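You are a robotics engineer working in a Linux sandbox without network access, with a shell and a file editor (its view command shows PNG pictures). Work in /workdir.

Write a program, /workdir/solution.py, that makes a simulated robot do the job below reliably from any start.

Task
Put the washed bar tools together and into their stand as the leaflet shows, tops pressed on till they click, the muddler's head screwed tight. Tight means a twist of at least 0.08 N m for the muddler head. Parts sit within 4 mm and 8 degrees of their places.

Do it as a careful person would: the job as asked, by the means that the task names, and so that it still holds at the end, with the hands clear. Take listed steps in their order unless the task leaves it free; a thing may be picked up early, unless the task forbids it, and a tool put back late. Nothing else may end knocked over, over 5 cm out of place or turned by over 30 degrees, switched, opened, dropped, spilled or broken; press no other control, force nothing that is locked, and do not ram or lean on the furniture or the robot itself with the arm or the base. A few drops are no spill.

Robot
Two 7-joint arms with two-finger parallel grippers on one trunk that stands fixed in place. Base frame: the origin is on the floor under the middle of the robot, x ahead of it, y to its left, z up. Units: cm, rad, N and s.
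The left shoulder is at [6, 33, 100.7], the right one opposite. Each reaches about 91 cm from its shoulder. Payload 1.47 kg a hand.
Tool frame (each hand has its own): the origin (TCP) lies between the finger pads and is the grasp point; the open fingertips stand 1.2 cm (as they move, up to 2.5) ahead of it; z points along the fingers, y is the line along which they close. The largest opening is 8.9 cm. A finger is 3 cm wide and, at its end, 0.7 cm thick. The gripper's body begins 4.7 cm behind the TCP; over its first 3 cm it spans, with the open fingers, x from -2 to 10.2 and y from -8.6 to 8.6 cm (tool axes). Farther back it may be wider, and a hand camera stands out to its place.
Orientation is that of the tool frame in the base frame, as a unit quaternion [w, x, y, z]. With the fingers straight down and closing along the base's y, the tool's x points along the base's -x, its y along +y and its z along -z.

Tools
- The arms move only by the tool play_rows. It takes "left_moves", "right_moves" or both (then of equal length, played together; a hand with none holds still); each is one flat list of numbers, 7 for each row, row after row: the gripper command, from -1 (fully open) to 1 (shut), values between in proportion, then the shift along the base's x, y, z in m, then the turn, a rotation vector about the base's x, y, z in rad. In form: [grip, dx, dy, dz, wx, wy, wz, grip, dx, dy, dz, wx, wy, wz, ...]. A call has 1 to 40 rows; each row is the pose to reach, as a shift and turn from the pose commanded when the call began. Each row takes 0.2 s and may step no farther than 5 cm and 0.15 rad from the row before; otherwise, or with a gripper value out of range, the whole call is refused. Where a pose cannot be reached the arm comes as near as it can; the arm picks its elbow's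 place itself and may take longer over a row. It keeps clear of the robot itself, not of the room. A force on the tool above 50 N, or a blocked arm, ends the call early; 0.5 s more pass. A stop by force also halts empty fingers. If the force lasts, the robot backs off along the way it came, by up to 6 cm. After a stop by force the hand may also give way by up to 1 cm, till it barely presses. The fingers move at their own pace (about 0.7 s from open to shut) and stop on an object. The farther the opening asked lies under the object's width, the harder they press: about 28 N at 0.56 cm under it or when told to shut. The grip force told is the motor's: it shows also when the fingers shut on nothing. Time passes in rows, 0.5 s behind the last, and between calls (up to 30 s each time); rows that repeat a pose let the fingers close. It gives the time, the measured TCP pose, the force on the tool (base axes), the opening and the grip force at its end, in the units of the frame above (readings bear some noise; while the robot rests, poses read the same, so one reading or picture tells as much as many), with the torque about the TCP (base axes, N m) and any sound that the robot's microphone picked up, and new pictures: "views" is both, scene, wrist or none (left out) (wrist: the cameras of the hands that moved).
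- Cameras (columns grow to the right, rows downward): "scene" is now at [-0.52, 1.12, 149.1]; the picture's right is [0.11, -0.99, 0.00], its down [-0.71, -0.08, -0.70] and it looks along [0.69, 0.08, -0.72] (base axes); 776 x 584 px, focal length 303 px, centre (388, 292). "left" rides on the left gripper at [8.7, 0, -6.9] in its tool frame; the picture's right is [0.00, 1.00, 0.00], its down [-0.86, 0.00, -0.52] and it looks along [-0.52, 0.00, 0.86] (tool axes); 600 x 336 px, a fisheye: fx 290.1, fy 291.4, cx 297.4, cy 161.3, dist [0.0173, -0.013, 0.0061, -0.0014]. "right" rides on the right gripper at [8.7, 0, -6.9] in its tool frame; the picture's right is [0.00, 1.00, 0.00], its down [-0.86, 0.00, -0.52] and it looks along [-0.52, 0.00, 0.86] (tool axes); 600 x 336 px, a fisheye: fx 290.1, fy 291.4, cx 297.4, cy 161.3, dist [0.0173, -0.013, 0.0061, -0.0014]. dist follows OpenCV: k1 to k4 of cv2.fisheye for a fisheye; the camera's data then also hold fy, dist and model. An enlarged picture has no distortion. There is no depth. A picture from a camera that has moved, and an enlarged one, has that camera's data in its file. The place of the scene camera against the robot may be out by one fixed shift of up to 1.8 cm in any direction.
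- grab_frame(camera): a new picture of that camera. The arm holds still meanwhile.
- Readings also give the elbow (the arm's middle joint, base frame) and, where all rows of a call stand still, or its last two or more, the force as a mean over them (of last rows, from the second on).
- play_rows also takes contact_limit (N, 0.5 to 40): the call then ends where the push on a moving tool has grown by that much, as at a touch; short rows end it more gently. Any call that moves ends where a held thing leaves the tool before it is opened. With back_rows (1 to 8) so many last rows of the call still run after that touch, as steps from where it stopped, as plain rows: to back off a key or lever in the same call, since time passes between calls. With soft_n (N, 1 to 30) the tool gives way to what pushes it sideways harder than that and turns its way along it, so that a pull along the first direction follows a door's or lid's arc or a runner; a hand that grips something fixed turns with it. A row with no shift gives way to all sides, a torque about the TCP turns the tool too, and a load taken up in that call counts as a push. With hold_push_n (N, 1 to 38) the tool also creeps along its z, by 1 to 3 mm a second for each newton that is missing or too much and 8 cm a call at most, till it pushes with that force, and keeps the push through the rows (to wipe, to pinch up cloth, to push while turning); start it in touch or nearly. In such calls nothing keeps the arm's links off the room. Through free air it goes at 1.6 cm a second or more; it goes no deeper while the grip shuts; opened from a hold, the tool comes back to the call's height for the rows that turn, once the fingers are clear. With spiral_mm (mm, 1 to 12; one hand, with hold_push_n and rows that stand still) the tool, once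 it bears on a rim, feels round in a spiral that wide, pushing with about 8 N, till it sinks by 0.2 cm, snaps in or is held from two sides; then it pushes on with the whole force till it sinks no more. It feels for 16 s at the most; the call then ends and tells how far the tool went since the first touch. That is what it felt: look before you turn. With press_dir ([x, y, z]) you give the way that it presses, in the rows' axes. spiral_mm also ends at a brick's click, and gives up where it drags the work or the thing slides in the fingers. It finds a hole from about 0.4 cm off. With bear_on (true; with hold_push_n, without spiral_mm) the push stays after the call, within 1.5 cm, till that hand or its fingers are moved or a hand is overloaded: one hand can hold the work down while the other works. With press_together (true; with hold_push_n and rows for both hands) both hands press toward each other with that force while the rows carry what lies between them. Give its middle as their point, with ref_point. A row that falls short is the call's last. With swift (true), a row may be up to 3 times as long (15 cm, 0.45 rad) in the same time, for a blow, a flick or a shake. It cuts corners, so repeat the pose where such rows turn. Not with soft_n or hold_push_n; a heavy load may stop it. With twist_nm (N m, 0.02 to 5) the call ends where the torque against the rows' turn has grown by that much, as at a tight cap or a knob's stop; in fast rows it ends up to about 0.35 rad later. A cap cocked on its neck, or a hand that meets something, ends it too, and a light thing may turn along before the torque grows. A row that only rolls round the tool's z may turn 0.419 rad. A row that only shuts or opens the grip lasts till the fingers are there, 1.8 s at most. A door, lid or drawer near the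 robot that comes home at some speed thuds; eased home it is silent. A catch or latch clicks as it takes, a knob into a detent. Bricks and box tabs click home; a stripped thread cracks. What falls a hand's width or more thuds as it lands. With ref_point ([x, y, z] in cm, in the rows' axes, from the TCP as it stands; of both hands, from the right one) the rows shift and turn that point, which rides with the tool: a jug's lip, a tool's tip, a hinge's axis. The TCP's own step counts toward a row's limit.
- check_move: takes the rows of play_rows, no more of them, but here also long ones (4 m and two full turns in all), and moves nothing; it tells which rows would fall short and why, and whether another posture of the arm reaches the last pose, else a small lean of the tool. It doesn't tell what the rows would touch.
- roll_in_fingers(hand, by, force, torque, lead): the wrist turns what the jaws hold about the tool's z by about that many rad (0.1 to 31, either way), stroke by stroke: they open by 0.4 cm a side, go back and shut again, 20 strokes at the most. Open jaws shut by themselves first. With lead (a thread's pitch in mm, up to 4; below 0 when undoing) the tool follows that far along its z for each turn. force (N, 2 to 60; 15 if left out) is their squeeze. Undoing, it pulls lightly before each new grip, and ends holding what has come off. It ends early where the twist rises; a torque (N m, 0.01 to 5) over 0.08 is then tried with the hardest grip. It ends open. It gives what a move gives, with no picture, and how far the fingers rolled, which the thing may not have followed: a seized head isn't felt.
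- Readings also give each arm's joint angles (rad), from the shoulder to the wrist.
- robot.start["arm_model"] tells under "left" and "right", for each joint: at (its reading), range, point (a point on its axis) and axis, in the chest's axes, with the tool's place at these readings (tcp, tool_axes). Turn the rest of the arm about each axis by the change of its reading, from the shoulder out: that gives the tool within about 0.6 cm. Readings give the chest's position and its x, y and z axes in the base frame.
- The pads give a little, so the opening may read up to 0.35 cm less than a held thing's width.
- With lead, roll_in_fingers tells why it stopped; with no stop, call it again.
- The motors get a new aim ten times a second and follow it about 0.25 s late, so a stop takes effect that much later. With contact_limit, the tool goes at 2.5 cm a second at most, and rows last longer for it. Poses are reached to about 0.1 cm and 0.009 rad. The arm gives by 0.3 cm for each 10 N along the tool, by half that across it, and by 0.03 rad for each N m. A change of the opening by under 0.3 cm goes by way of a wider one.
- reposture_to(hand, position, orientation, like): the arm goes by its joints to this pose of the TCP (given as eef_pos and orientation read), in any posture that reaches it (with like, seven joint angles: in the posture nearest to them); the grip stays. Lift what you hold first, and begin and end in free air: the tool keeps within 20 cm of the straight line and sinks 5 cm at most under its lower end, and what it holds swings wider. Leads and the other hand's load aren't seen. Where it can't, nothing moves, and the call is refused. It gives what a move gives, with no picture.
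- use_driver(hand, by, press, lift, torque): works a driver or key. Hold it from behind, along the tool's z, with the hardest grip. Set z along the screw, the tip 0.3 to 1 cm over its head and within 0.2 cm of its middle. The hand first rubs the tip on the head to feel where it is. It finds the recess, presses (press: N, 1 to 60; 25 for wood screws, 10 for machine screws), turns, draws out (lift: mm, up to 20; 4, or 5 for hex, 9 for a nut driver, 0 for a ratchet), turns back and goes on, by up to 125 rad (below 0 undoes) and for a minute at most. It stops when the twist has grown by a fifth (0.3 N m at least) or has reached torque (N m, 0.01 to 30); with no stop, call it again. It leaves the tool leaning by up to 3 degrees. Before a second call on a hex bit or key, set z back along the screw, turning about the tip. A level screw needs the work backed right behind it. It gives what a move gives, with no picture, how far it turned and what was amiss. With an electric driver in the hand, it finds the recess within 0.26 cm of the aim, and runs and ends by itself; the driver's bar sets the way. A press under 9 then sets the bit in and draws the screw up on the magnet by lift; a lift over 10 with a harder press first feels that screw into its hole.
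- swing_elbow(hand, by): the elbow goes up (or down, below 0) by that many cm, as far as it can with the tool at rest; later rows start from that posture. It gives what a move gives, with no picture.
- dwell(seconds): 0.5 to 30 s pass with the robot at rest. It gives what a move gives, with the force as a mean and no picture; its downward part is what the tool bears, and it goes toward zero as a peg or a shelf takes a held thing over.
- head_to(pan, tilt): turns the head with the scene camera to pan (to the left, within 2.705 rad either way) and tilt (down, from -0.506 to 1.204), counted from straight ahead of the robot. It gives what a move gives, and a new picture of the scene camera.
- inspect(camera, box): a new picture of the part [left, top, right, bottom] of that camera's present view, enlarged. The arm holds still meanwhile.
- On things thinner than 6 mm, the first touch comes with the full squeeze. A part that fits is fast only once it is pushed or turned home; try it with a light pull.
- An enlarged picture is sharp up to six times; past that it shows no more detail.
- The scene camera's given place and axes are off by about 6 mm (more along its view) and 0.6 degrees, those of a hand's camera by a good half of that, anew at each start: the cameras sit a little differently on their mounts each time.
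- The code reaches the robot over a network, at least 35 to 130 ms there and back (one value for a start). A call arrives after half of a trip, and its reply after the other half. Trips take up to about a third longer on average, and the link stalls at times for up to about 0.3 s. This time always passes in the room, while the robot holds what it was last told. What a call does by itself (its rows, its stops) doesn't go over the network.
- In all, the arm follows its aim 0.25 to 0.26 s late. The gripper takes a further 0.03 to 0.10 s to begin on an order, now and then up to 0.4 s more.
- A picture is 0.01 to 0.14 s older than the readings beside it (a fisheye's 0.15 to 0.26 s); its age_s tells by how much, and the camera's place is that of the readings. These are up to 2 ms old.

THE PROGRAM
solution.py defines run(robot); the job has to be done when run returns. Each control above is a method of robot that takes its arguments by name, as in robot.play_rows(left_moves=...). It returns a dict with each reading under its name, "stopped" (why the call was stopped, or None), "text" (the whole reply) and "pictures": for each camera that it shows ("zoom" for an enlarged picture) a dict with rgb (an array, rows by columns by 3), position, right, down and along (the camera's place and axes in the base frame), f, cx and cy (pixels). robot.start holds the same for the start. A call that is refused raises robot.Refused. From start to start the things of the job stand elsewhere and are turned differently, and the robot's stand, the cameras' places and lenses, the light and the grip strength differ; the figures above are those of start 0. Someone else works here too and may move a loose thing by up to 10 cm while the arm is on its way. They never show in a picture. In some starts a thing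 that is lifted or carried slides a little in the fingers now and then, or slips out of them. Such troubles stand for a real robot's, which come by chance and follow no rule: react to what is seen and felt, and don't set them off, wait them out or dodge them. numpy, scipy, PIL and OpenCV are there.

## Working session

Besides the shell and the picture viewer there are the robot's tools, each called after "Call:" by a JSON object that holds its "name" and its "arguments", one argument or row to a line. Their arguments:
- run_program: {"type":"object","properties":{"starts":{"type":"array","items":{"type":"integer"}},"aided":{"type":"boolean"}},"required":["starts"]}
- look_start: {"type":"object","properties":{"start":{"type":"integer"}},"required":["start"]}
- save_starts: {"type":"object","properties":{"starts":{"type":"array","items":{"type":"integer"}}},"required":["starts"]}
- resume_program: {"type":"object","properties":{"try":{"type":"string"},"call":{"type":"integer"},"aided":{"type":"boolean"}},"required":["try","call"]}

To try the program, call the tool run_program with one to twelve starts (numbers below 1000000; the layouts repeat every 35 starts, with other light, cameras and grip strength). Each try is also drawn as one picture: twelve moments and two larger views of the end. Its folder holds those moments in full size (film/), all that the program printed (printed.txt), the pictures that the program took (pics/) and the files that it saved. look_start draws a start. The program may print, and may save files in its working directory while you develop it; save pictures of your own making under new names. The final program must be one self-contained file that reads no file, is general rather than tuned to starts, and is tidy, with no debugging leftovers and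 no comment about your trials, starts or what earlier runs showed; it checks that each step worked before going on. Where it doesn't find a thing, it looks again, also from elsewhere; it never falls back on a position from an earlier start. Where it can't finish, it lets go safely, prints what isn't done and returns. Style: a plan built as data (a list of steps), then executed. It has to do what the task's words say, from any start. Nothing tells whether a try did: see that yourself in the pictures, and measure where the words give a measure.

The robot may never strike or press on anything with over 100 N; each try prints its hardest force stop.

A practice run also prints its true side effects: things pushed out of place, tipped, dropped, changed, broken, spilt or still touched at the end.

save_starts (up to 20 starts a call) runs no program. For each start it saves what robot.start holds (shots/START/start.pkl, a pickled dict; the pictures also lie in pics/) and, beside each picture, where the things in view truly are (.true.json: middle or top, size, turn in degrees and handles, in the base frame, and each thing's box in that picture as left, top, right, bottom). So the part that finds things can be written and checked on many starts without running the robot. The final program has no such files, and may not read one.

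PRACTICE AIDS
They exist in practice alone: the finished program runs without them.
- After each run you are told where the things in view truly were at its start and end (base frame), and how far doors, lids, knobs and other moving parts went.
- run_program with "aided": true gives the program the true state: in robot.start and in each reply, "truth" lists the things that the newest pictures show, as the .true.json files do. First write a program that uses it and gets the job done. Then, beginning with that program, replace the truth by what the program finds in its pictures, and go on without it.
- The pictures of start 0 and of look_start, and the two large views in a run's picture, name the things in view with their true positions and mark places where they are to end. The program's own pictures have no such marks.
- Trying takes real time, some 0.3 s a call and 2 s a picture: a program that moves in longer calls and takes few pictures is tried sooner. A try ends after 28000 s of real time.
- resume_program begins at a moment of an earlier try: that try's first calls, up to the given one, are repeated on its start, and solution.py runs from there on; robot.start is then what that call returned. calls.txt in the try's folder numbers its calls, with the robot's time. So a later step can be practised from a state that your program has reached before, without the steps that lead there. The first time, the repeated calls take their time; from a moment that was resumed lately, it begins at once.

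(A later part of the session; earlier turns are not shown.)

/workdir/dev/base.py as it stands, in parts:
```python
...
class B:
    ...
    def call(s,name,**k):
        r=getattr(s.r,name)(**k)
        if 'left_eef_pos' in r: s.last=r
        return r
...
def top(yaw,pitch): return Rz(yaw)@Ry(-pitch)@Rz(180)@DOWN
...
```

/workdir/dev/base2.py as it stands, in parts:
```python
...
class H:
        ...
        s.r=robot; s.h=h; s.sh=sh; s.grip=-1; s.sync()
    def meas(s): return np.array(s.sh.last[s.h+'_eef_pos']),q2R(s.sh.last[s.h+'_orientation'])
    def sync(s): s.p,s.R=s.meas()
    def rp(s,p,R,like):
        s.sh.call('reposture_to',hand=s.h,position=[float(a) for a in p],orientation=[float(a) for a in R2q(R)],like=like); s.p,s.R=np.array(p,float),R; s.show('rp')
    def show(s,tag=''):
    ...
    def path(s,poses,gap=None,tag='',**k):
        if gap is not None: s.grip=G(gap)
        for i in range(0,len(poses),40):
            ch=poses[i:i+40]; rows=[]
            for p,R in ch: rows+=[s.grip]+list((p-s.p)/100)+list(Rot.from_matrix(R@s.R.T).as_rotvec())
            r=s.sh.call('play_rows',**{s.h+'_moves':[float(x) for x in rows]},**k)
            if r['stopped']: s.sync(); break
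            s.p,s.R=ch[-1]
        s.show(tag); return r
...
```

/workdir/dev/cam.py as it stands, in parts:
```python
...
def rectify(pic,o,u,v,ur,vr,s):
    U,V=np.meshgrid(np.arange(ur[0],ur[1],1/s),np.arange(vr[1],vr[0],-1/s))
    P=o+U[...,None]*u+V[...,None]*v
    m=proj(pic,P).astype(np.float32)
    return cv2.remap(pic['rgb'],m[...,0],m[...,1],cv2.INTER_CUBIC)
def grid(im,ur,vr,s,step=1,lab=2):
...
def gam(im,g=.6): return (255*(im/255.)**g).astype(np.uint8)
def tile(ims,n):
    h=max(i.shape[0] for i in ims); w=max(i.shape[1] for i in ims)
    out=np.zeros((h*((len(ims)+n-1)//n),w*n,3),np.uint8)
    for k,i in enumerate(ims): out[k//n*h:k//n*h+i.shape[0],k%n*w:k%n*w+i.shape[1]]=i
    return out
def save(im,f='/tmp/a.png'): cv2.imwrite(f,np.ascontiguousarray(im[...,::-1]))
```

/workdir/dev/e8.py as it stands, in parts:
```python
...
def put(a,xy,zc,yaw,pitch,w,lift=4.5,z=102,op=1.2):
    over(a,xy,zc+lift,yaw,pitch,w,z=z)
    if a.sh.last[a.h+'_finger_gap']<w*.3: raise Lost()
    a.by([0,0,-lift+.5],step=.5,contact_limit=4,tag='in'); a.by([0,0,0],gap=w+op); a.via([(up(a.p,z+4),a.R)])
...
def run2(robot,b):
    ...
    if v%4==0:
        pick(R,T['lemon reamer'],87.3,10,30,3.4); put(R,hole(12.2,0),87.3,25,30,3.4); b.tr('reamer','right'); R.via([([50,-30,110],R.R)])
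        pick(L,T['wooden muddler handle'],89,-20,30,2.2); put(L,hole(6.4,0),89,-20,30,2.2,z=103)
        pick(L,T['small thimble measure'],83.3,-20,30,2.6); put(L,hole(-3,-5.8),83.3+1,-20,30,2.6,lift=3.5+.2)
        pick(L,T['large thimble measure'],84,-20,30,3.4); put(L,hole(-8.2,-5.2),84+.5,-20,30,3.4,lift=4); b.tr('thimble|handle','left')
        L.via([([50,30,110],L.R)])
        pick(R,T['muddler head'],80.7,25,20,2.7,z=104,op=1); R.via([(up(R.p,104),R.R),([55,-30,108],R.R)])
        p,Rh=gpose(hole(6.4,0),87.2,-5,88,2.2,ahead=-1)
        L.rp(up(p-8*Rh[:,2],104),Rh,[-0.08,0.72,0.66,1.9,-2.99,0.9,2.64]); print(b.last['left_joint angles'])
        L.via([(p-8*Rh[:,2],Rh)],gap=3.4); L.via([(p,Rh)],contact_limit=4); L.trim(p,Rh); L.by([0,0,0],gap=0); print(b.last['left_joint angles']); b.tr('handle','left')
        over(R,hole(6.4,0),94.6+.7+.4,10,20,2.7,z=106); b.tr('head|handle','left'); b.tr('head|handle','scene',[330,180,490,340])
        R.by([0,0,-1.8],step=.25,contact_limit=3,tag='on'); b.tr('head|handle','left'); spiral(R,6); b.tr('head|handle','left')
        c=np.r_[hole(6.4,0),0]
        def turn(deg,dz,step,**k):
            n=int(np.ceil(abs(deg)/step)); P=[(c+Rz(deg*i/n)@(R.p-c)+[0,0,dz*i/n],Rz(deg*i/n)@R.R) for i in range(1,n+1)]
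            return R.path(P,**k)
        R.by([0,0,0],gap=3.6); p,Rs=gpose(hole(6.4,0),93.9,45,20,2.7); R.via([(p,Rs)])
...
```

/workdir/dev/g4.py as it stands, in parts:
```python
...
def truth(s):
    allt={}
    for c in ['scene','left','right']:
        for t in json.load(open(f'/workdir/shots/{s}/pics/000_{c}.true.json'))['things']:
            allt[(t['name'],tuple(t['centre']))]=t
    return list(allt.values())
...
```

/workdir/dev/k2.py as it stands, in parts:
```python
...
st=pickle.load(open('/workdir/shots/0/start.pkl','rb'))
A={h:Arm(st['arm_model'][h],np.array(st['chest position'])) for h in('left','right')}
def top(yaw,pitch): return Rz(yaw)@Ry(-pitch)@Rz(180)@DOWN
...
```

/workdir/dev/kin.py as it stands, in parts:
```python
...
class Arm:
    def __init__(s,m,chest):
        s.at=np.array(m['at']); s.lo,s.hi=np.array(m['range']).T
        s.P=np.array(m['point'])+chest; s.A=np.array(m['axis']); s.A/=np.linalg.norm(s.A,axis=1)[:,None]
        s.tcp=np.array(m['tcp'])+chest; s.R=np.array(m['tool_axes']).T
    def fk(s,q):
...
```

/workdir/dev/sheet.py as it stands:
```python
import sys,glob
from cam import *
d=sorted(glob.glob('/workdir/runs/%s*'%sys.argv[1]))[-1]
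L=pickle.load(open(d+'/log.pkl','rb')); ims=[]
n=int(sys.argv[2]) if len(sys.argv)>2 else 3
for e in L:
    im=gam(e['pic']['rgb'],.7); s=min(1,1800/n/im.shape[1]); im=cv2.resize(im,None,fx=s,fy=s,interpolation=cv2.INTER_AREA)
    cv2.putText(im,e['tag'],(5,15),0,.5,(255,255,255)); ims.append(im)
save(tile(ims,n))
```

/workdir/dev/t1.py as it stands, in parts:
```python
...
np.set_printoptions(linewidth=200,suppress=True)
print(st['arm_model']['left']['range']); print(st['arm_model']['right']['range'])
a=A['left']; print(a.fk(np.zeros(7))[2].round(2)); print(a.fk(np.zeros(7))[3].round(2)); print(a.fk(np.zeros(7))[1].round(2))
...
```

View /tmp/a.png

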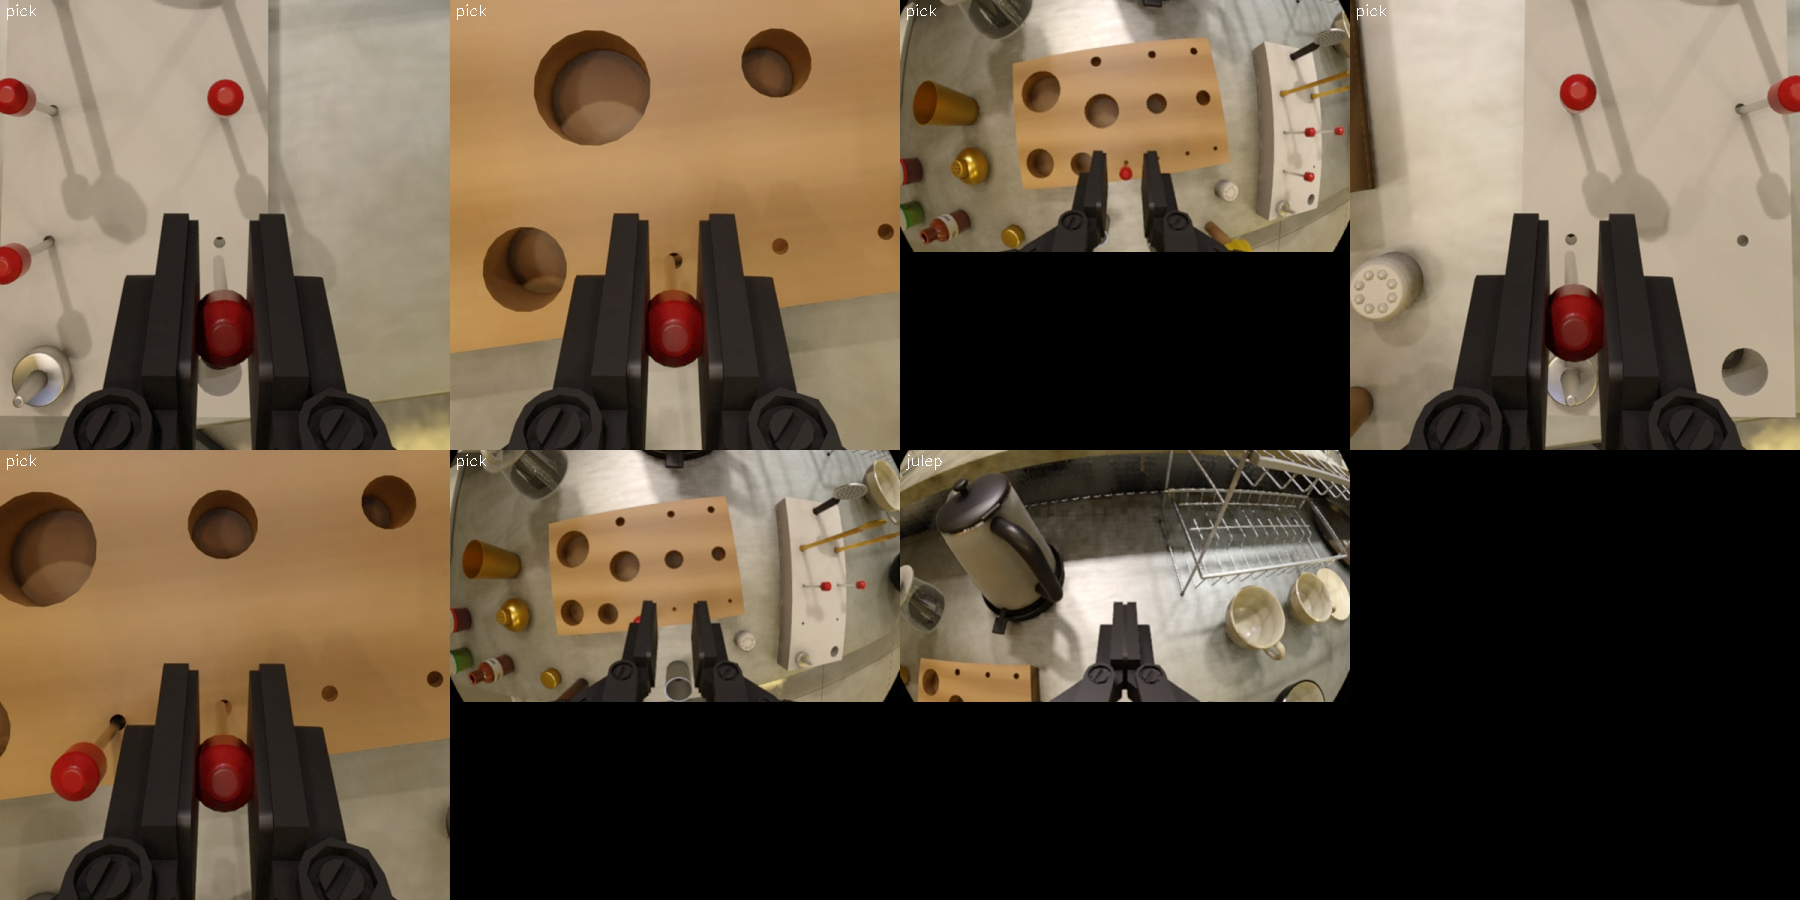

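```bash
cd /workdir/dev; python3 sheet.py 010_start70 4; grep -i "heard" ../runs/010_start70/printed.txt | cut -c1-200; grep -v "^head pan\|^stops so\|TRUTH wooden" ../runs/010_start105/printed.txt | cut -c1-170 | grep -v " r  \| back" | tail -36 | head -22
```

```text
    TRUTH muddler head [71.1, 0.3, 94.7] -143.0 0 [93.4, 96.1]
225.0 r turn [71.13  0.28 96.22] e[-0.19 -0.09 -0.52] [ 0.2  1.  -0.2] F[2.0, 2.9, 1.9] T[0.07, -0.02, 0.01] g2.64/26.6
225.0 l  [69.63  0.46 88.8 ] e[-0.09 -0.07 -0.02] [ 0.2 -0.1 -0.2] F[-0.8, -3.3, 0.3] T[0.19, -0.08, -0.08] g2.16/27.0
    TRUTH muddler head [71.2, 0.3, 94.7] 146.0 1 [93.3, 96.1]
232.6 r turn [71.15  0.29 96.23] e[-0.17 -0.08 -0.51] [ 0.3  1.  -0.1] F[1.3, 2.6, 1.8] T[0.01, -0.01, 0.04] g2.64/26.9
232.6 l  [69.61  0.47 88.82] e[-0.11 -0.06 -0.  ] [ 0.2 -0.2 -0.2] F[-1.2, -2.1, 0.0] T[0.06, -0.13, -0.03] g2.16/27.2
    TRUTH muddler head [71.1, 0.3, 94.7] 77.0 0 [93.3, 96.0]
239.1 r turn [71.17  0.33 96.26] e[0. 0. 0.] [0. 0. 0.] F[0.4, 1.8, -0.2] T[0.08, 0.0, -0.1] g2.6/26.8 stopped in row 5 (right hand): the torque grew by the amount asked;
239.1 l  [69.68  0.52 88.8 ] e[-0.04 -0.01 -0.02] [ 0.2 -0.1 -0.2] F[0.3, -0.7, 0.2] T[0.0, 0.02, 0.11] g2.16/26.9 stopped in row 5 (right hand): the torque grew by the a
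    TRUTH muddler head [71.2, 0.3, 94.7] 50.0 0 [93.3, 96.0]
240.2 r tight [71.16  0.32 96.26] e[-0.   -0.01  0.  ] [-0.   0.1  0.9] F[-0.5, 0.7, 1.0] T[0.04, 0.03, 0.23] g2.6/27.1
240.2 l  [69.68  0.51 88.8 ] e[-0.04 -0.02 -0.02] [ 0.2 -0.1 -0.8] F[0.3, 0.3, -0.5] T[-0.02, 0.02, -0.23] g2.16/27.0
241.2 r tight [71.14  0.35 96.25] e[-0.02  0.02 -0.01] [-0.  -0.   0.5] F[-0.4, -0.8, -0.8] T[-0.03, -0.01, 0.23] g2.6/27.0
241.2 l  [69.69  0.53 88.8 ] e[-0.03  0.   -0.02] [ 0.2 -0.1 -0.7] F[0.6, -0.1, 0.1] T[0.02, -0.02, -0.21] g2.16/27.1
242.3 r tight [71.12  0.28 96.26] e[-0.03 -0.05  0.  ] [0.1 0.3 0.8] F[0.2, 0.1, 0.5] T[0.02, 0.01, 0.18] g2.6/27.5
242.3 l  [69.67  0.47 88.8 ] e[-0.05 -0.06 -0.02] [ 0.3 -0.1 -0.6] F[1.3, -0.7, 1.0] T[0.03, -0.01, -0.17] g2.16/27.0
243.3 r tight [71.07  0.32 96.26] e[-0.08 -0.02  0.  ] [0.  0.2 0.6] F[-0.1, 0.5, -0.5] T[0.0, 0.02, 0.09] g2.64/26.7
243.3 l  [69.66  0.5  88.8 ] e[-0.06 -0.03 -0.02] [ 0.2 -0.1 -0.7] F[-0.6, -0.8, -0.4] T[0.02, -0.04, -0.1] g2.16/27.1
244.4 r tight [71.08  0.31 96.25] e[-0.06 -0.03 -0.01] [-0.   0.1  0.5] F[-0.1, -0.1, 0.0] T[0.01, 0.02, 0.14] g2.64/26.2
244.4 l  [69.66  0.49 88.8 ] e[-0.06 -0.04 -0.02] [ 0.1 -0.1 -0.6] F[-0.3, -0.1, -0.1] T[-0.03, -0.01, -0.17] g2.16/27.3
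245.4 r tight [71.1   0.3  96.25] e[-0.04 -0.04 -0.01] [0.1 0.1 0.6] F[-0.4, 0.3, -0.4] T[0.0, 0.03, 0.24] g2.64/26.7
245.4 l  [69.66  0.49 88.8 ] e[-0.06 -0.04 -0.02] [ 0.2 -0.1 -0.7] F[0.8, -0.1, 0.3] T[-0.03, 0.01, -0.19] g2.09/26.6
```

View /tmp/a.png

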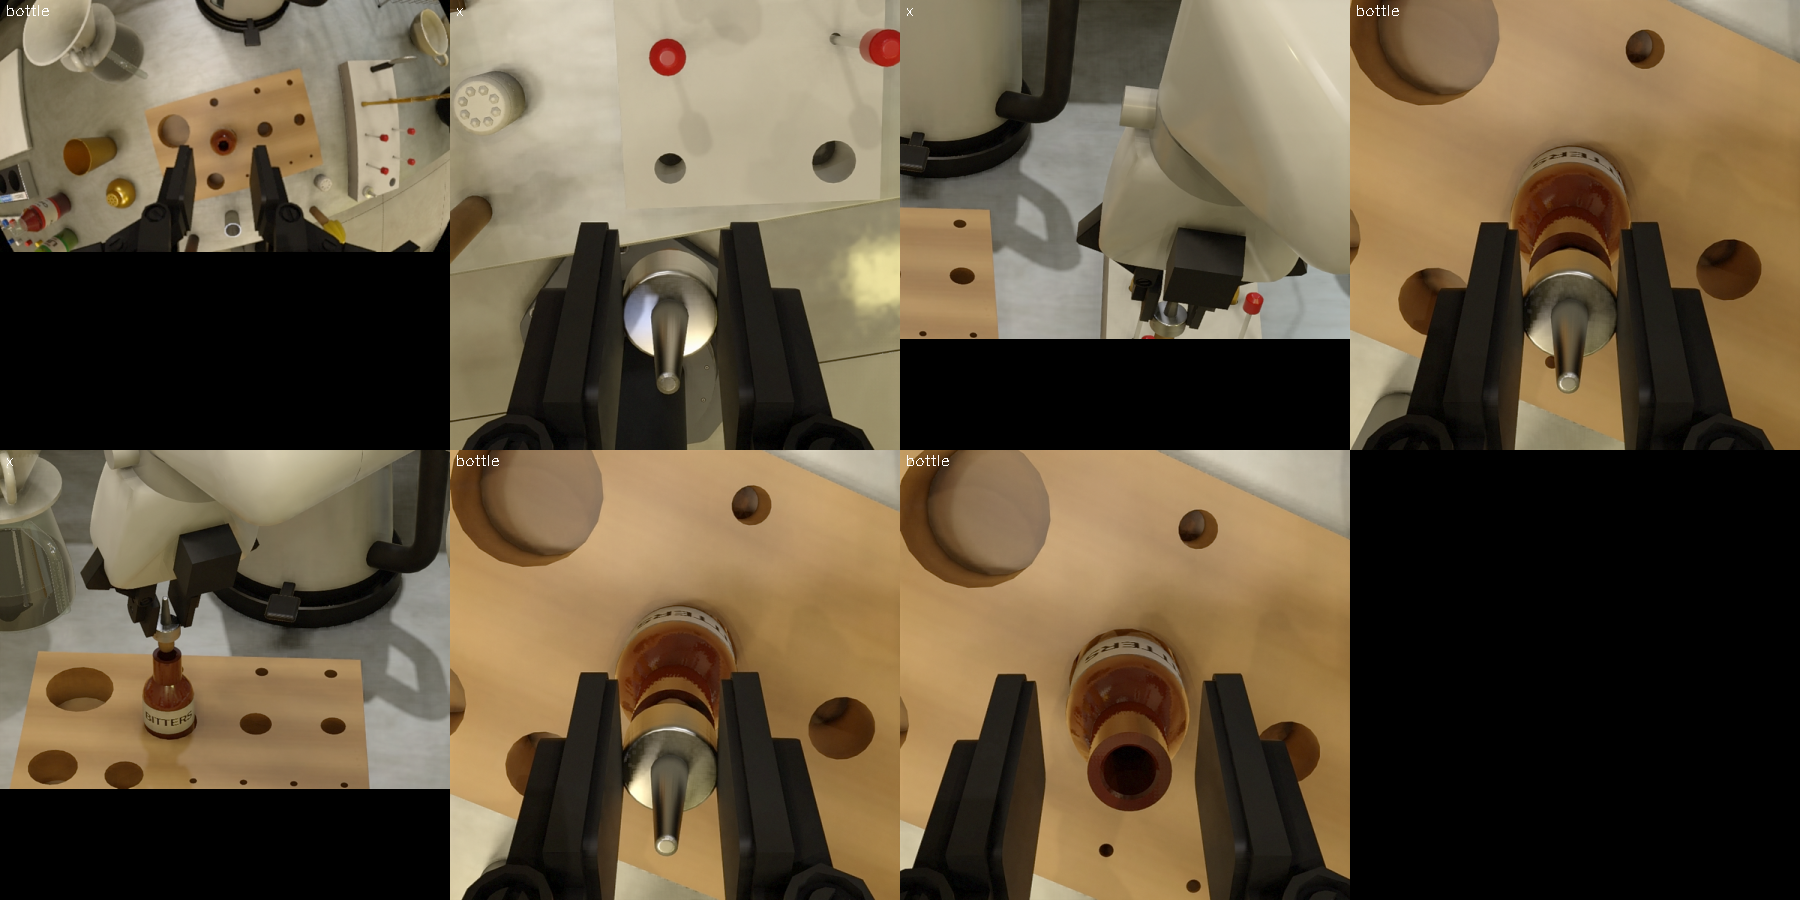

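```bash
cd /workdir/dev; cat > t2.py <<'E'
from cam import *
L=pickle.load(open('../runs/010_start70/log.pkl','rb'))
ims=[]
for k,box in((4,(245,200,335,320)),(2,(420,480,510,584))):
    p=L[k]['pic']; print(p['f'],p['cx'],p['cy'],p['rgb'].shape)
    ims.append(cv2.resize(gam(p['rgb'][box[1]+(30 if k==4 else 0):box[3]+(60 if k==4 else 0),box[0]:box[2]],.7),None,fx=6,fy=6,interpolation=cv2.INTER_CUBIC))
p=L[4]['pic']; ur,vr=(-3,3),(86,97)
ims.append(grid(gam(rectify(p,np.array([71.3,6.9,0]),np.array([0,-1,0]),np.array([0,0,1]),ur,vr,80),.7),ur,vr,80,.5,1))
save(tile(ims,3))
E
python3 t2.py
```

```text
2203.1 376.3 537.3 (584, 776, 3)
2203.1 -90.9 537.3 (584, 776, 3)
```

View /tmp/a.png

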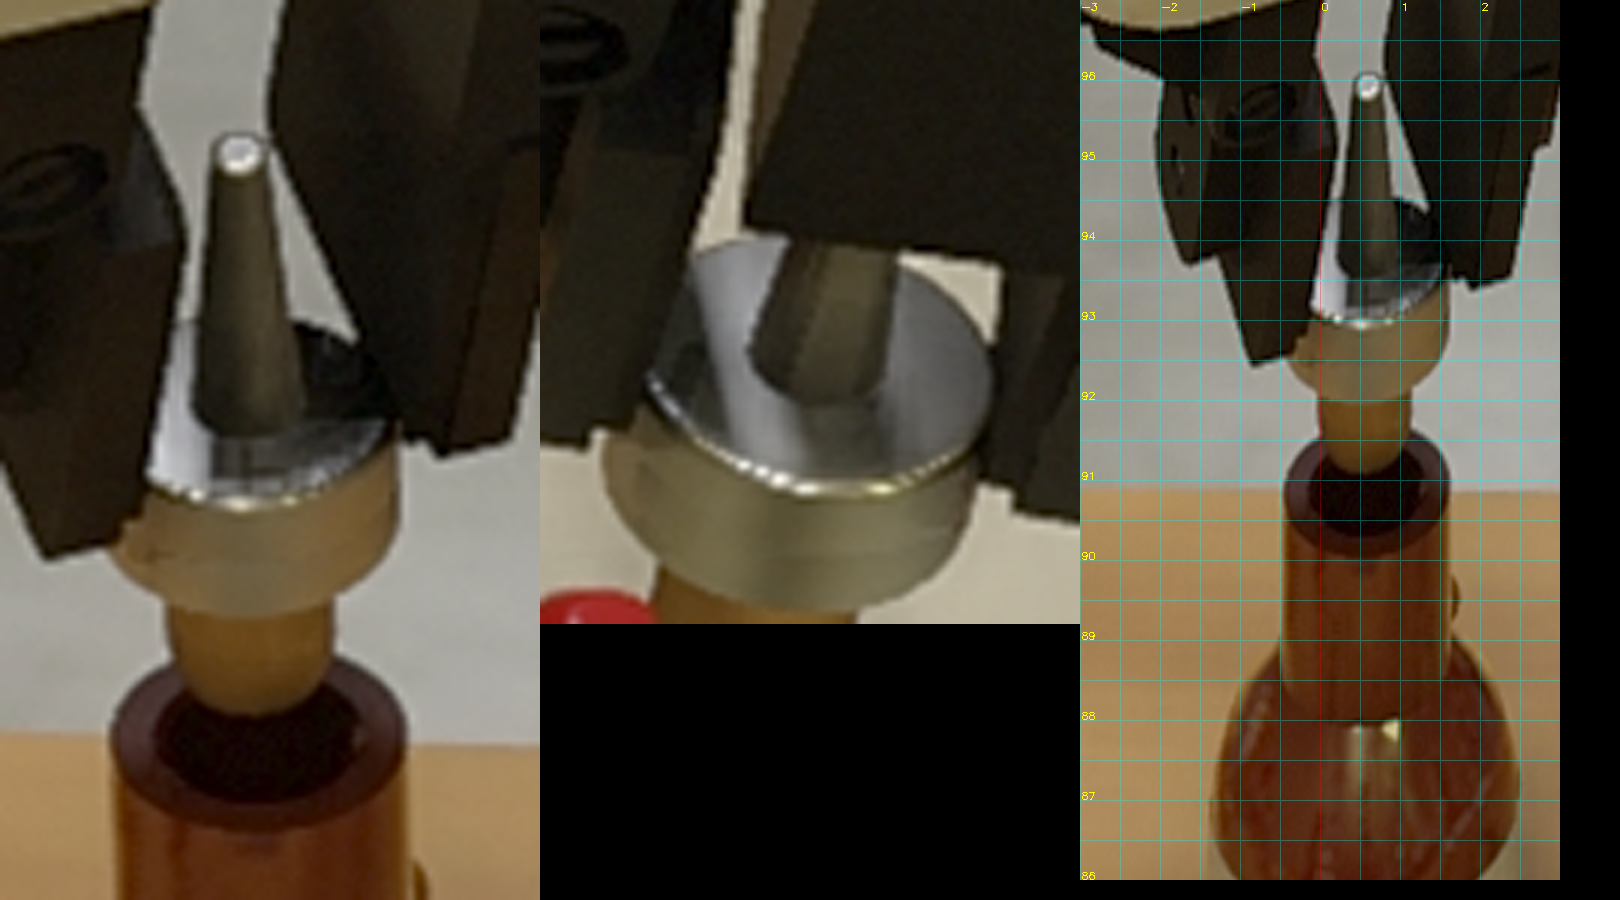

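```bash
mkdir -p /workdir/dev/src; cd /workdir/dev/src; cat > p1_geometry.py <<'E'
"""Assemble the bar tool set in its stand, in the order of the leaflet.

Lengths are in cm and angles in degrees unless a name says otherwise. Every
part is found by fitting the edges of its known shape to the pictures.
"""
import itertools
from collections import namedtuple

import cv2
import numpy as np
from scipy.spatial.transform import Rotation

# --------------------------------------------------------------------------
# Geometry
# --------------------------------------------------------------------------

UP = np.array([0.0, 0.0, 1.0])


class Trouble(Exception):
    """A step did not go as planned; the message says what was seen or felt."""


def norm(v):
    return np.linalg.norm(v, axis=-1)


def unit(v):
    return v / (norm(v)[..., None] + 1e-12)


def turn(rotvec):
    """Rotation matrix of a rotation vector (rad)."""
    return cv2.Rodrigues(np.asarray(rotvec, float))[0]


def rotvec(matrix):
    return Rotation.from_matrix(matrix).as_rotvec()


def about_z(degrees):
    return turn([0, 0, np.radians(degrees)])


def about_y(degrees):
    return turn([0, np.radians(degrees), 0])


def bearing(v):
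    return np.degrees(np.arctan2(v[1], v[0]))


def wrapped(degrees, period=360):
    return (degrees + period / 2) % period - period / 2


class Pose:
    """A position p and a rotation matrix R."""

    def __init__(self, p=(0, 0, 0), R=None):
        self.p = np.array(p, float)
        self.R = np.eye(3) if R is None else R

    def __matmul__(self, other):
        return Pose(self.apply(other.p), self.R @ other.R)

    def __add__(self, shift):
        return Pose(self.p + shift, self.R)

    def inverse(self):
        return Pose(-self.p @ self.R, self.R.T)

    def apply(self, points):
        return np.asarray(points) @ self.R.T + self.p

    def local(self, points):
        return (np.asarray(points) - self.p) @ self.R

    def at_height(self, z):
        return Pose([self.p[0], self.p[1], z], self.R)

    def turned(self, R, centre):
        return Pose(centre + R @ (self.p - centre), R @ self.R)

    @property
    def axis(self):
        return self.R[:, 2]

    @property
    def tilt(self):
        return np.degrees(np.arccos(np.clip(self.R[2, 2], -1, 1)))

    @property
    def yaw(self):
        return bearing(self.R[:, 1]) - 90


def line(a, b, step, turn_step=0.13):
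    """Poses from a (left out) to b, at most step cm and turn_step rad apart."""
    w = rotvec(b.R @ a.R.T)
    n = int(max(1, np.ceil(norm(b.p - a.p) / step), np.ceil(norm(w) / turn_step)))
    return [Pose(a.p + (b.p - a.p) * i / n, turn(w * i / n) @ a.R) for i in range(1, n + 1)]


def polyline(poses, step, turn_step=0.13):
    return [p for a, b in zip(poses, poses[1:]) for p in line(a, b, step, turn_step)]


def attitude(heading, pitch):
    """Tool axes: fingers leaning from straight down toward heading, camera on top."""
    return about_z(heading) @ about_y(-pitch) @ np.diag([1.0, -1.0, -1.0])


class Boxes:
    """A rigid set of boxes, each given as (centre, axes, half sizes)."""

    def __init__(self, boxes):
        self.centres, self.axes, self.halves = (np.array(x, float) for x in zip(*boxes))

    def _local(self, points):
        return (points - self.centres[:, None]) @ self.axes

    def distance(self, points):
        """Signed distance from each point to the nearest box."""
        d = np.abs(self._local(points)) - self.halves[:, None]
        return (norm(np.maximum(d, 0)) + np.minimum(d.max(2), 0)).min(0)

    def hides(self, points, eye, margin=0.0):
        """Which points have a box between them and the eye."""
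        start = self._local(points)
        way = self._local(eye[None]) - start + 1e-9
        half = self.halves[:, None] + margin
        a, b = (-half - start) / way, (half - start) / way
        return (np.maximum(np.minimum(a, b).max(2), 0) < np.minimum(np.maximum(a, b).min(2), 1)).any(0)

    def skin(self, step):
        points = []
        for centre, axes, half in zip(self.centres, self.axes, self.halves):
            grid = np.stack(np.meshgrid(*[np.linspace(-h, h, int(2 * h / step) + 2) for h in half]), -1)
            grid = grid.reshape(-1, 3)
            points.append(centre + grid[(np.abs(grid) > half - 1e-6).any(1)] @ axes.T)
        return np.vstack(points)


def box(low, high):
    low, high = np.array(low, float), np.array(high, float)
    return (low + high) / 2, np.eye(3), (high - low) / 2


def bar(a, b, half_width, half_thickness, across=(1.0, 0.0, 0.0)):
    a, b = np.array(a, float), np.array(b, float)
    along = unit(b - a)
    axes = np.column_stack([across, np.cross(along, across), along])
    return (a + b) / 2, axes, (half_width, half_thickness, norm(b - a) / 2)

E
cat > p2_arm.py <<'E'

# --------------------------------------------------------------------------
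# Arms and grippers
# --------------------------------------------------------------------------

FULL_GAP = 8.9
FINGER_HALF_WIDTH = 1.5
CAMERA_IN_TOOL = Pose([8.7, 0, -6.9], np.array([[0, -0.856, -0.517], [1, 0, 0], [0, -0.517, 0.856]]))
EASY_POSTURE = np.array([0.0, -0.2, 0.0, 1.9, 0.0, 1.0, 0.0])
GAPS = (0, 1, 2.2, 4.5, 6.7, 8.9)


def fingertip(gap):
    """How far the fingertips stand ahead of the TCP."""
    return np.interp(gap, GAPS, (2.45, 2.55, 2.55, 2.45, 2.0, 1.2))


def gripper(gap):
    """The gripper's shape in the tool frame: fingers, their links, body, camera and wrist."""
    tip, y = fingertip(gap), gap / 2
    link_y = np.interp(gap, GAPS, (5.1, 5.6, 6.2, 7.2, 7.9, 8.6))
    link_z = np.interp(gap, GAPS, (-3.7, -3.9, -4.1, -4.6, -5.6, -6.9))
    boxes = [box([-2.3, -5.1, -8], [2.3, 5.1, -4.7]), box([-3.7, -5.1, -16], [3.7, 5.1, -8]),
             box([-5.8, -1.6, -12.2], [-3, 1.6, -8.1]), box([-3.8, -3.8, -29], [3.8, 5.5, -16]),
             box([7.4, -1.7, -10], [11.1, 1.7, -6.4]), bar([3.7, 0, -12.5], [9.2, 0, -9], 1.2, 1, (0, 1, 0))]
    for s in (1, -1):
        boxes += [bar([0, s * (y + 0.45), tip], [0, s * (y + 0.45), tip - 2], FINGER_HALF_WIDTH, 0.45),
                  bar([0, s * (y + 0.75), tip - 2], [0, s * (y + 0.75), tip - 5], FINGER_HALF_WIDTH, 0.75),
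                  bar([0, s * (y + 1), tip - 4.5], [0, s * (link_y - 0.3), link_z - 0.3], 0.9, 0.6),
                  bar([0, s * (link_y - 0.6), link_z], [0, s * 4.3, -9.5], 0.9, 0.6)]
    return Boxes(boxes)


class Kinematics:
    """One arm's joints, and how they follow the tool."""

    def __init__(self, model, chest):
        self.zero = np.array(model['at'])
        self.low, self.high = np.array(model['range']).T
        self.points = chest.apply(model['point'])
        self.axes = unit(np.array(model['axis'])) @ chest.R.T
        self.tool = chest @ Pose(model['tcp'], np.array(model['tool_axes']).T)
        self.shoulder = self.points[0]

    def forward(self, q):
        """The tool's pose, and a point on and the direction of each joint's axis."""
        R, t = np.eye(3), np.zeros(3)
        points, axes = np.empty((7, 3)), np.empty((7, 3))
        for i, (point, axis, angle) in enumerate(zip(self.points, self.axes, q - self.zero)):
            points[i], axes[i] = R @ point + t, R @ axis
            R = R @ turn(axis * angle)
            t = points[i] - R @ point
        return Pose(t, R) @ self.tool, points, axes

    def solve(self, pose, q, rounds=60):
        """The joint angles nearest to q that give the pose, or None."""
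        for _ in range(rounds):
            tool, points, axes = self.forward(q)
            error = np.r_[(pose.p - tool.p) / 30, rotvec(pose.R @ tool.R.T)]
            if norm(error) < 2e-3:
                return q
            J = np.vstack([np.cross(axes, tool.p - points).T / 30, axes.T])
            dq = J.T @ np.linalg.solve(J @ J.T + 1e-3 * np.eye(6), error)
            q = np.clip(q + dq * min(1, 0.3 / np.abs(dq).max()), self.low, self.high)
        return None

    def easy(self, q):
        """Whether a posture keeps off the joints' stops and off full stretch."""
        return (q > self.low + 0.08).all() and (q < self.high - 0.08).all() and q[3] > 0.62

    def follow(self, q, poses):
        """The postures along a row of poses, or None where the arm cannot follow smoothly."""
        postures = []
        for pose in poses:
            new = self.solve(pose, q, 8)
            if new is None or not self.easy(new) or np.abs(new - q).max() > 0.6:
                return None
            q = new
            postures.append(q)
        return postures


class Link:
    """The connection to the robot; keeps its newest readings and what it heard."""

    def __init__(self, robot):
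        self.robot = robot
        self.readings = robot.start
        self.sounds = []

    def call(self, name, **arguments):
        try:
            reply = getattr(self.robot, name)(**arguments)
        except self.robot.Refused as refusal:
            raise Trouble(f'{name} was refused: {refusal}') from None
        if 'left_eef_pos' in reply:
            self.readings = reply
        for text in reply['text'].splitlines():
            if text.startswith('heard:'):
                self.sounds += text[6:].replace(',', ' ').split()
        return reply


class Hand:
    """One arm with its gripper."""

    def __init__(self, link, name):
        start = link.readings
        self.link, self.name = link, name
        self.side = 1 if name == 'left' else -1
        chest = Pose(start['chest position'], np.array(start['chest axes']).T)
        self.arm = Kinematics(start['arm_model'][name], chest)
        self.aim = self.pose
        self.opening = FULL_GAP

    def reading(self, what):
        return np.array(self.link.readings[f'{self.name}_{what}'], float)

    @property
    def pose(self):
        w, x, y, z = self.reading('orientation')
        return Pose(self.reading('eef_pos'), Rotation.from_quat([x, y, z, w]).as_matrix())

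    @property
    def gap(self):
        return float(self.reading('finger_gap'))

    @property
    def joints(self):
        return self.reading('joint angles')

    def heading_to(self, point):
        return bearing(point - self.arm.shoulder)

    def play(self, poses, opening=None, **options):
        """Pass through the poses, one a row. Returns why it stopped, or None."""
        if opening is not None:
            self.opening = min(opening, FULL_GAP)
        for i in range(0, len(poses), 40):
            rows = [np.r_[1 - 2 * self.opening / FULL_GAP, (pose.p - self.aim.p) / 100,
                          rotvec(pose.R @ self.aim.R.T)] for pose in poses[i:i + 40]]
            reply = self.link.call('play_rows', **{f'{self.name}_moves': np.ravel(rows).tolist()}, **options)
            self.aim = self.pose if reply['stopped'] else poses[i:i + 40][-1]
            if reply['stopped']:
                return reply['stopped']
        return None

    def move(self, *poses, step=4.0, opening=None):
        """Go through free air by straight lines, and check that the tool got there."""
        stopped = self.play(polyline([self.aim, *poses], step), opening)
        miss = norm(self.pose.p - poses[-1].p)
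        if miss > 0.45:
            self.aim = self.pose
        if stopped or miss > 2.0:
            raise Trouble(f'the {self.name} hand stopped: {stopped or "it fell short"}')

    def feel(self, pose, force=3.0, step=0.5):
        """Go slowly toward a pose; True if something was touched on the way."""
        stopped = self.play(line(self.aim, pose, step), contact_limit=force)
        if stopped and 'as much as was asked' not in stopped:
            raise Trouble(f'the {self.name} hand stopped: {stopped}')
        return bool(stopped)

    def grip(self, opening):
        self.play([self.aim], opening)

    def trim(self, tip, goal, tolerance=0.05, rounds=3):
        """Take up the joints' play: bring tip (tool frame) level over goal."""
        for _ in range(rounds):
            error = (goal - self.pose.apply(tip)) * [1, 1, 0]
            if norm(error) < tolerance:
                return
            self.move(self.aim + 0.65 * error)

    def swing(self, pose, posture):
        """Go to a pose by the joints, ending in the given posture."""
        x, y, z, w = Rotation.from_matrix(pose.R).as_quat()
        reply = self.link.call('reposture_to', hand=self.name, position=pose.p.tolist(),
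                               orientation=[w, x, y, z], like=list(posture))
        self.aim = self.pose if reply['stopped'] else pose
        if reply['stopped']:
            raise Trouble(f'the {self.name} hand stopped: {reply["stopped"]}')

E
cd ..; cat > t3.py <<'E'
import pickle,sys,numpy as np,cv2
sys.path.insert(0,'/workdir/dev')
from cam import *
from g4 import truth
HO=[(-7.2,3.4,2.6),(0,6,.66),(6.8,6,.5),(12.2,6,.5),(0,0,2),(6.4,0,1.2),(12.2,0,.95),(-8.2,-5.2,1.8),(-3,-5.8,1.4)]
sc=5; T=np.zeros((20*sc,30*sc),np.float32); T[2*sc:18*sc,int(2.2*sc):int(27.8*sc)]=1
for u,v,r in HO: cv2.circle(T,(int((u+13.2)*sc),int((9.8-v)*sc)),int(r*sc+.5),.3,-1)
import collections; D=collections.defaultdict(list); S={}
for s in range(20):
    st=pickle.load(open(f'../shots/{s}/start.pkl','rb')); p=st['pictures']['scene']
    im=rectify(p,np.array([0,0,84.]),np.array([0,-1,0]),np.array([1,0,0]),(-45,35),(40,100),sc).astype(np.float32)
    m=np.clip(im[...,0]-im[...,2],0,None)*(im[...,0]>1.15*im[...,1])
    r=cv2.matchTemplate(m,T,cv2.TM_CCOEFF_NORMED); j,i=np.unravel_index(r.argmax(),r.shape)
    x,y=100-j/sc-9.8,-(-45+i/sc+13.2); S[s]=(x,y); print(s,'%.1f %.1f %.2f'%(x,y,r.max()),st['head pan, tilt'] if 'head pan, tilt' in st else '',end=' | ')
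    if r.max()>.6:
      for t in truth(s): D[t['name']].append(np.array(t['centre'][:2])-(x,y))
print()
for k,v in D.items(): print(k,np.min(v,0).round(0),np.max(v,0).round(0))
print([k for k in st if k not in('pictures',)]); print({k:v for k,v in st['pictures']['left'].items() if k!='rgb'})
E
python3 t3.py
```

```text
0 71.4 6.6 0.71 [0.115, 0.798] | 1 59.8 5.8 0.87 [0.023, 0.902] | 2 66.0 6.0 0.86 [0.089, 0.796] | 3 62.0 -1.8 0.76 [-0.239, 0.658] | 4 72.2 -4.0 0.84 [-0.04, 0.77] | 5 71.2 6.2 0.85 [0.044, 0.782] | 6 66.2 2.8 0.87 [-0.028, 0.806] | 7 70.2 -9.0 0.80 [-0.169, 0.888] | 8 61.8 3.4 0.87 [0.021, 0.86] | 9 66.6 7.8 0.85 [0.049, 0.808] | 10 73.6 5.4 0.71 [-0.016, 0.766] | 11 66.4 13.0 0.85 [0.065, 0.799] | 12 69.6 7.4 0.84 [0.211, 0.88] | 13 72.8 -3.0 0.83 [0.077, 0.616] | 14 62.8 8.0 0.85 [0.122, 0.778] | 15 56.2 7.8 0.83 [0.072, 0.866] | 16 63.2 3.6 0.81 [-0.033, 0.833] | 17 56.2 -8.2 0.88 [-0.14, 0.85] | 18 68.2 -8.4 0.83 [-0.079, 0.798] | 19 65.4 6.4 0.87 [0.052, 0.785] | 
brass shaker body [-16.  18.] [14. 36.]
bitters bottle [-17.  -6.] [18. 34.]
wooden muddler handle [-17.   4.] [ 6. 21.]
large thimble measure [-17. -35.] [ 0. 24.]
small thimble measure [-20. -39.] [ 8. 31.]
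brass stirrer [ -3. -33.] [  1. -18.]
cocktail pick [-14. -34.] [ -4. -19.]
julep strainer [  3. -29.] [  7. -22.]
lemon reamer [-18. -38.] [13. -6.]
brass strainer top [-18.  18.] [-1. 33.]
brass shaker cap [-18. -15.] [14. 37.]
muddler head [-19. -16.] [ 3. 33.]
['stopped', 'text', 't', 'left_eef_pos', 'left_orientation', 'left_wrist_force', 'left_torque', 'left_finger_gap', 'left_grip_force', 'left_joint angles', 'left_elbow', 'right_eef_pos', 'right_orientation', 'right_wrist_force', 'right_torque', 'right_finger_gap', 'right_grip_force', 'right_joint angles', 'right_elbow', 'chest position', 'chest axes', 'head pan, tilt', 'arm_model']
{'position': array([ 28.71,  11.59, 123.49]), 'right': array([8.e-04, 1.e+00, 1.e-04]), 'down': array([ 8.568e-01, -8.000e-04,  5.157e-01]), 'along': array([ 5.157e-01, -3.000e-04, -8.568e-01]), 'f': 290.1, 'cx': 297.4, 'cy': 161.3, 'fy': 291.4, 'dist': array([ 0.0173, -0.013 ,  0.0061, -0.0014]), 'model': 'fisheye', 'age_s': 0.225}
```

```bash
cd /workdir/dev; cat > e9.py <<'E'

import pickle
def rectify(pic,z,x0,y0,nx,ny,sc):
    U,V=np.meshgrid(np.arange(ny*sc)/sc,np.arange(nx*sc)/sc); d=np.stack([x0-V,y0-U,0*U+z],-1)-pic['position']
    x,y,w=d@pic['right'],d@pic['down'],d@pic['along']
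    return cv2.remap(pic['rgb'],(pic['cx']+pic['f']*x/w).astype(np.float32),(pic['cy']+pic['f']*y/w).astype(np.float32),cv2.INTER_LINEAR)
def pj(pic,P):
    d=np.array(P)-pic['position']; return np.stack([pic['cx']+pic['f']*(d@pic['right'])/(d@pic['along']),pic['cy']+pic['f']*(d@pic['down'])/(d@pic['along'])],-1)
def look_pose(target,heading,pitch,z):
    R=attitude(heading,pitch); ray=R@CAMERA_IN_TOOL.R@[0,-.15,1]; off=R@CAMERA_IN_TOOL.p
    return Pose(target+ray*(z+off[2]-target[2])/ray[2]-off,R)
def run(robot):
    L=Link(robot); H=[Hand(L,'left'),Hand(L,'right')]; log=[]
    def snap(tag,cam,box=None):
        r=L.call('grab_frame',camera=cam) if box is None else L.call('inspect',camera=cam,box=[int(b) for b in box])
        pic=list(r['pictures'].values())[0]
        log.append(dict(tag=tag,cam=cam,pic=pic,state={k:v for k,v in L.readings.items() if k not in('pictures','text','arm_model','truth')},truth=r.get('truth'))); return pic
    def park(h): h.swing(Pose([38,h.side*48,114],attitude(-h.side*10,30)),EASY_POSTURE)
    for h in H: park(h)
    r=L.call('head_to',pan=0,tilt=.75); p=r['pictures']['scene']
    HO=[(-7.2,3.4,2.6),(0,6,.66),(6.8,6,.5),(12.2,6,.5),(0,0,2),(6.4,0,1.2),(12.2,0,.95),(-8.2,-5.2,1.8),(-3,-5.8,1.4)]
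    sc=5; T=np.zeros((20*sc,30*sc),np.float32); T[2*sc:18*sc,int(2.2*sc):int(27.8*sc)]=1
    for u,v,r in HO: cv2.circle(T,(int((u+13.2)*sc),int((9.8-v)*sc)),int(r*sc+.5),.3,-1)
    log.append(dict(tag='wide',cam='scene',pic=p,state={},truth=None))
    im=rectify(p,84,100,45,60,80,sc).astype(np.float32); m=np.clip(im[...,0]-im[...,2],0,None)*(im[...,0]>1.15*im[...,1])
    r=cv2.matchTemplate(m,T,cv2.TM_CCOEFF_NORMED); j,i=np.unravel_index(r.argmax(),r.shape); S=np.array([100-j/sc-9.8,45-i/sc-13.2,84]); print(S,r.max())
    for y0,y1 in((-4,46),(-46,4)):
        uv=pj(p,[S+[x,y,z] for x in(-22,20) for y in(y0,y1) for z in(-4,8)]); snap('half','scene',np.r_[np.maximum(uv.min(0),0),np.minimum(uv.max(0),[776,584])])
    for h in H:
        first=True
        for x,y in((-11,29),(7,29),(7,9),(-11,9)):
            c=S+[x,y*h.side,0]; a=h.heading_to(c); R=attitude(a,30); P=Pose(np.r_[(c-R@CAMERA_IN_TOOL.p)[:2],104],R)
            if first: h.swing(P,EASY_POSTURE); first=False
            else: h.move(P)
            L.call('dwell',seconds=.5); snap('raw',h.name); snap('over',h.name,[132,0,468,336])
        c=S+[0,-1.8,0]; a=h.heading_to(c)
        for da,pi in((-35,35),(0,48),(35,35)):
            h.move(look_pose(c,a+da,pi,102)); L.call('dwell',seconds=.5); snap('cal',h.name,[150,0,450,280]); print(h.joints)
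        park(h)
    pickle.dump(log,open('log.pkl','wb'))
E
cat src/p1_geometry.py src/p2_arm.py e9.py > ../solution.py
```

```text
(no output)
```

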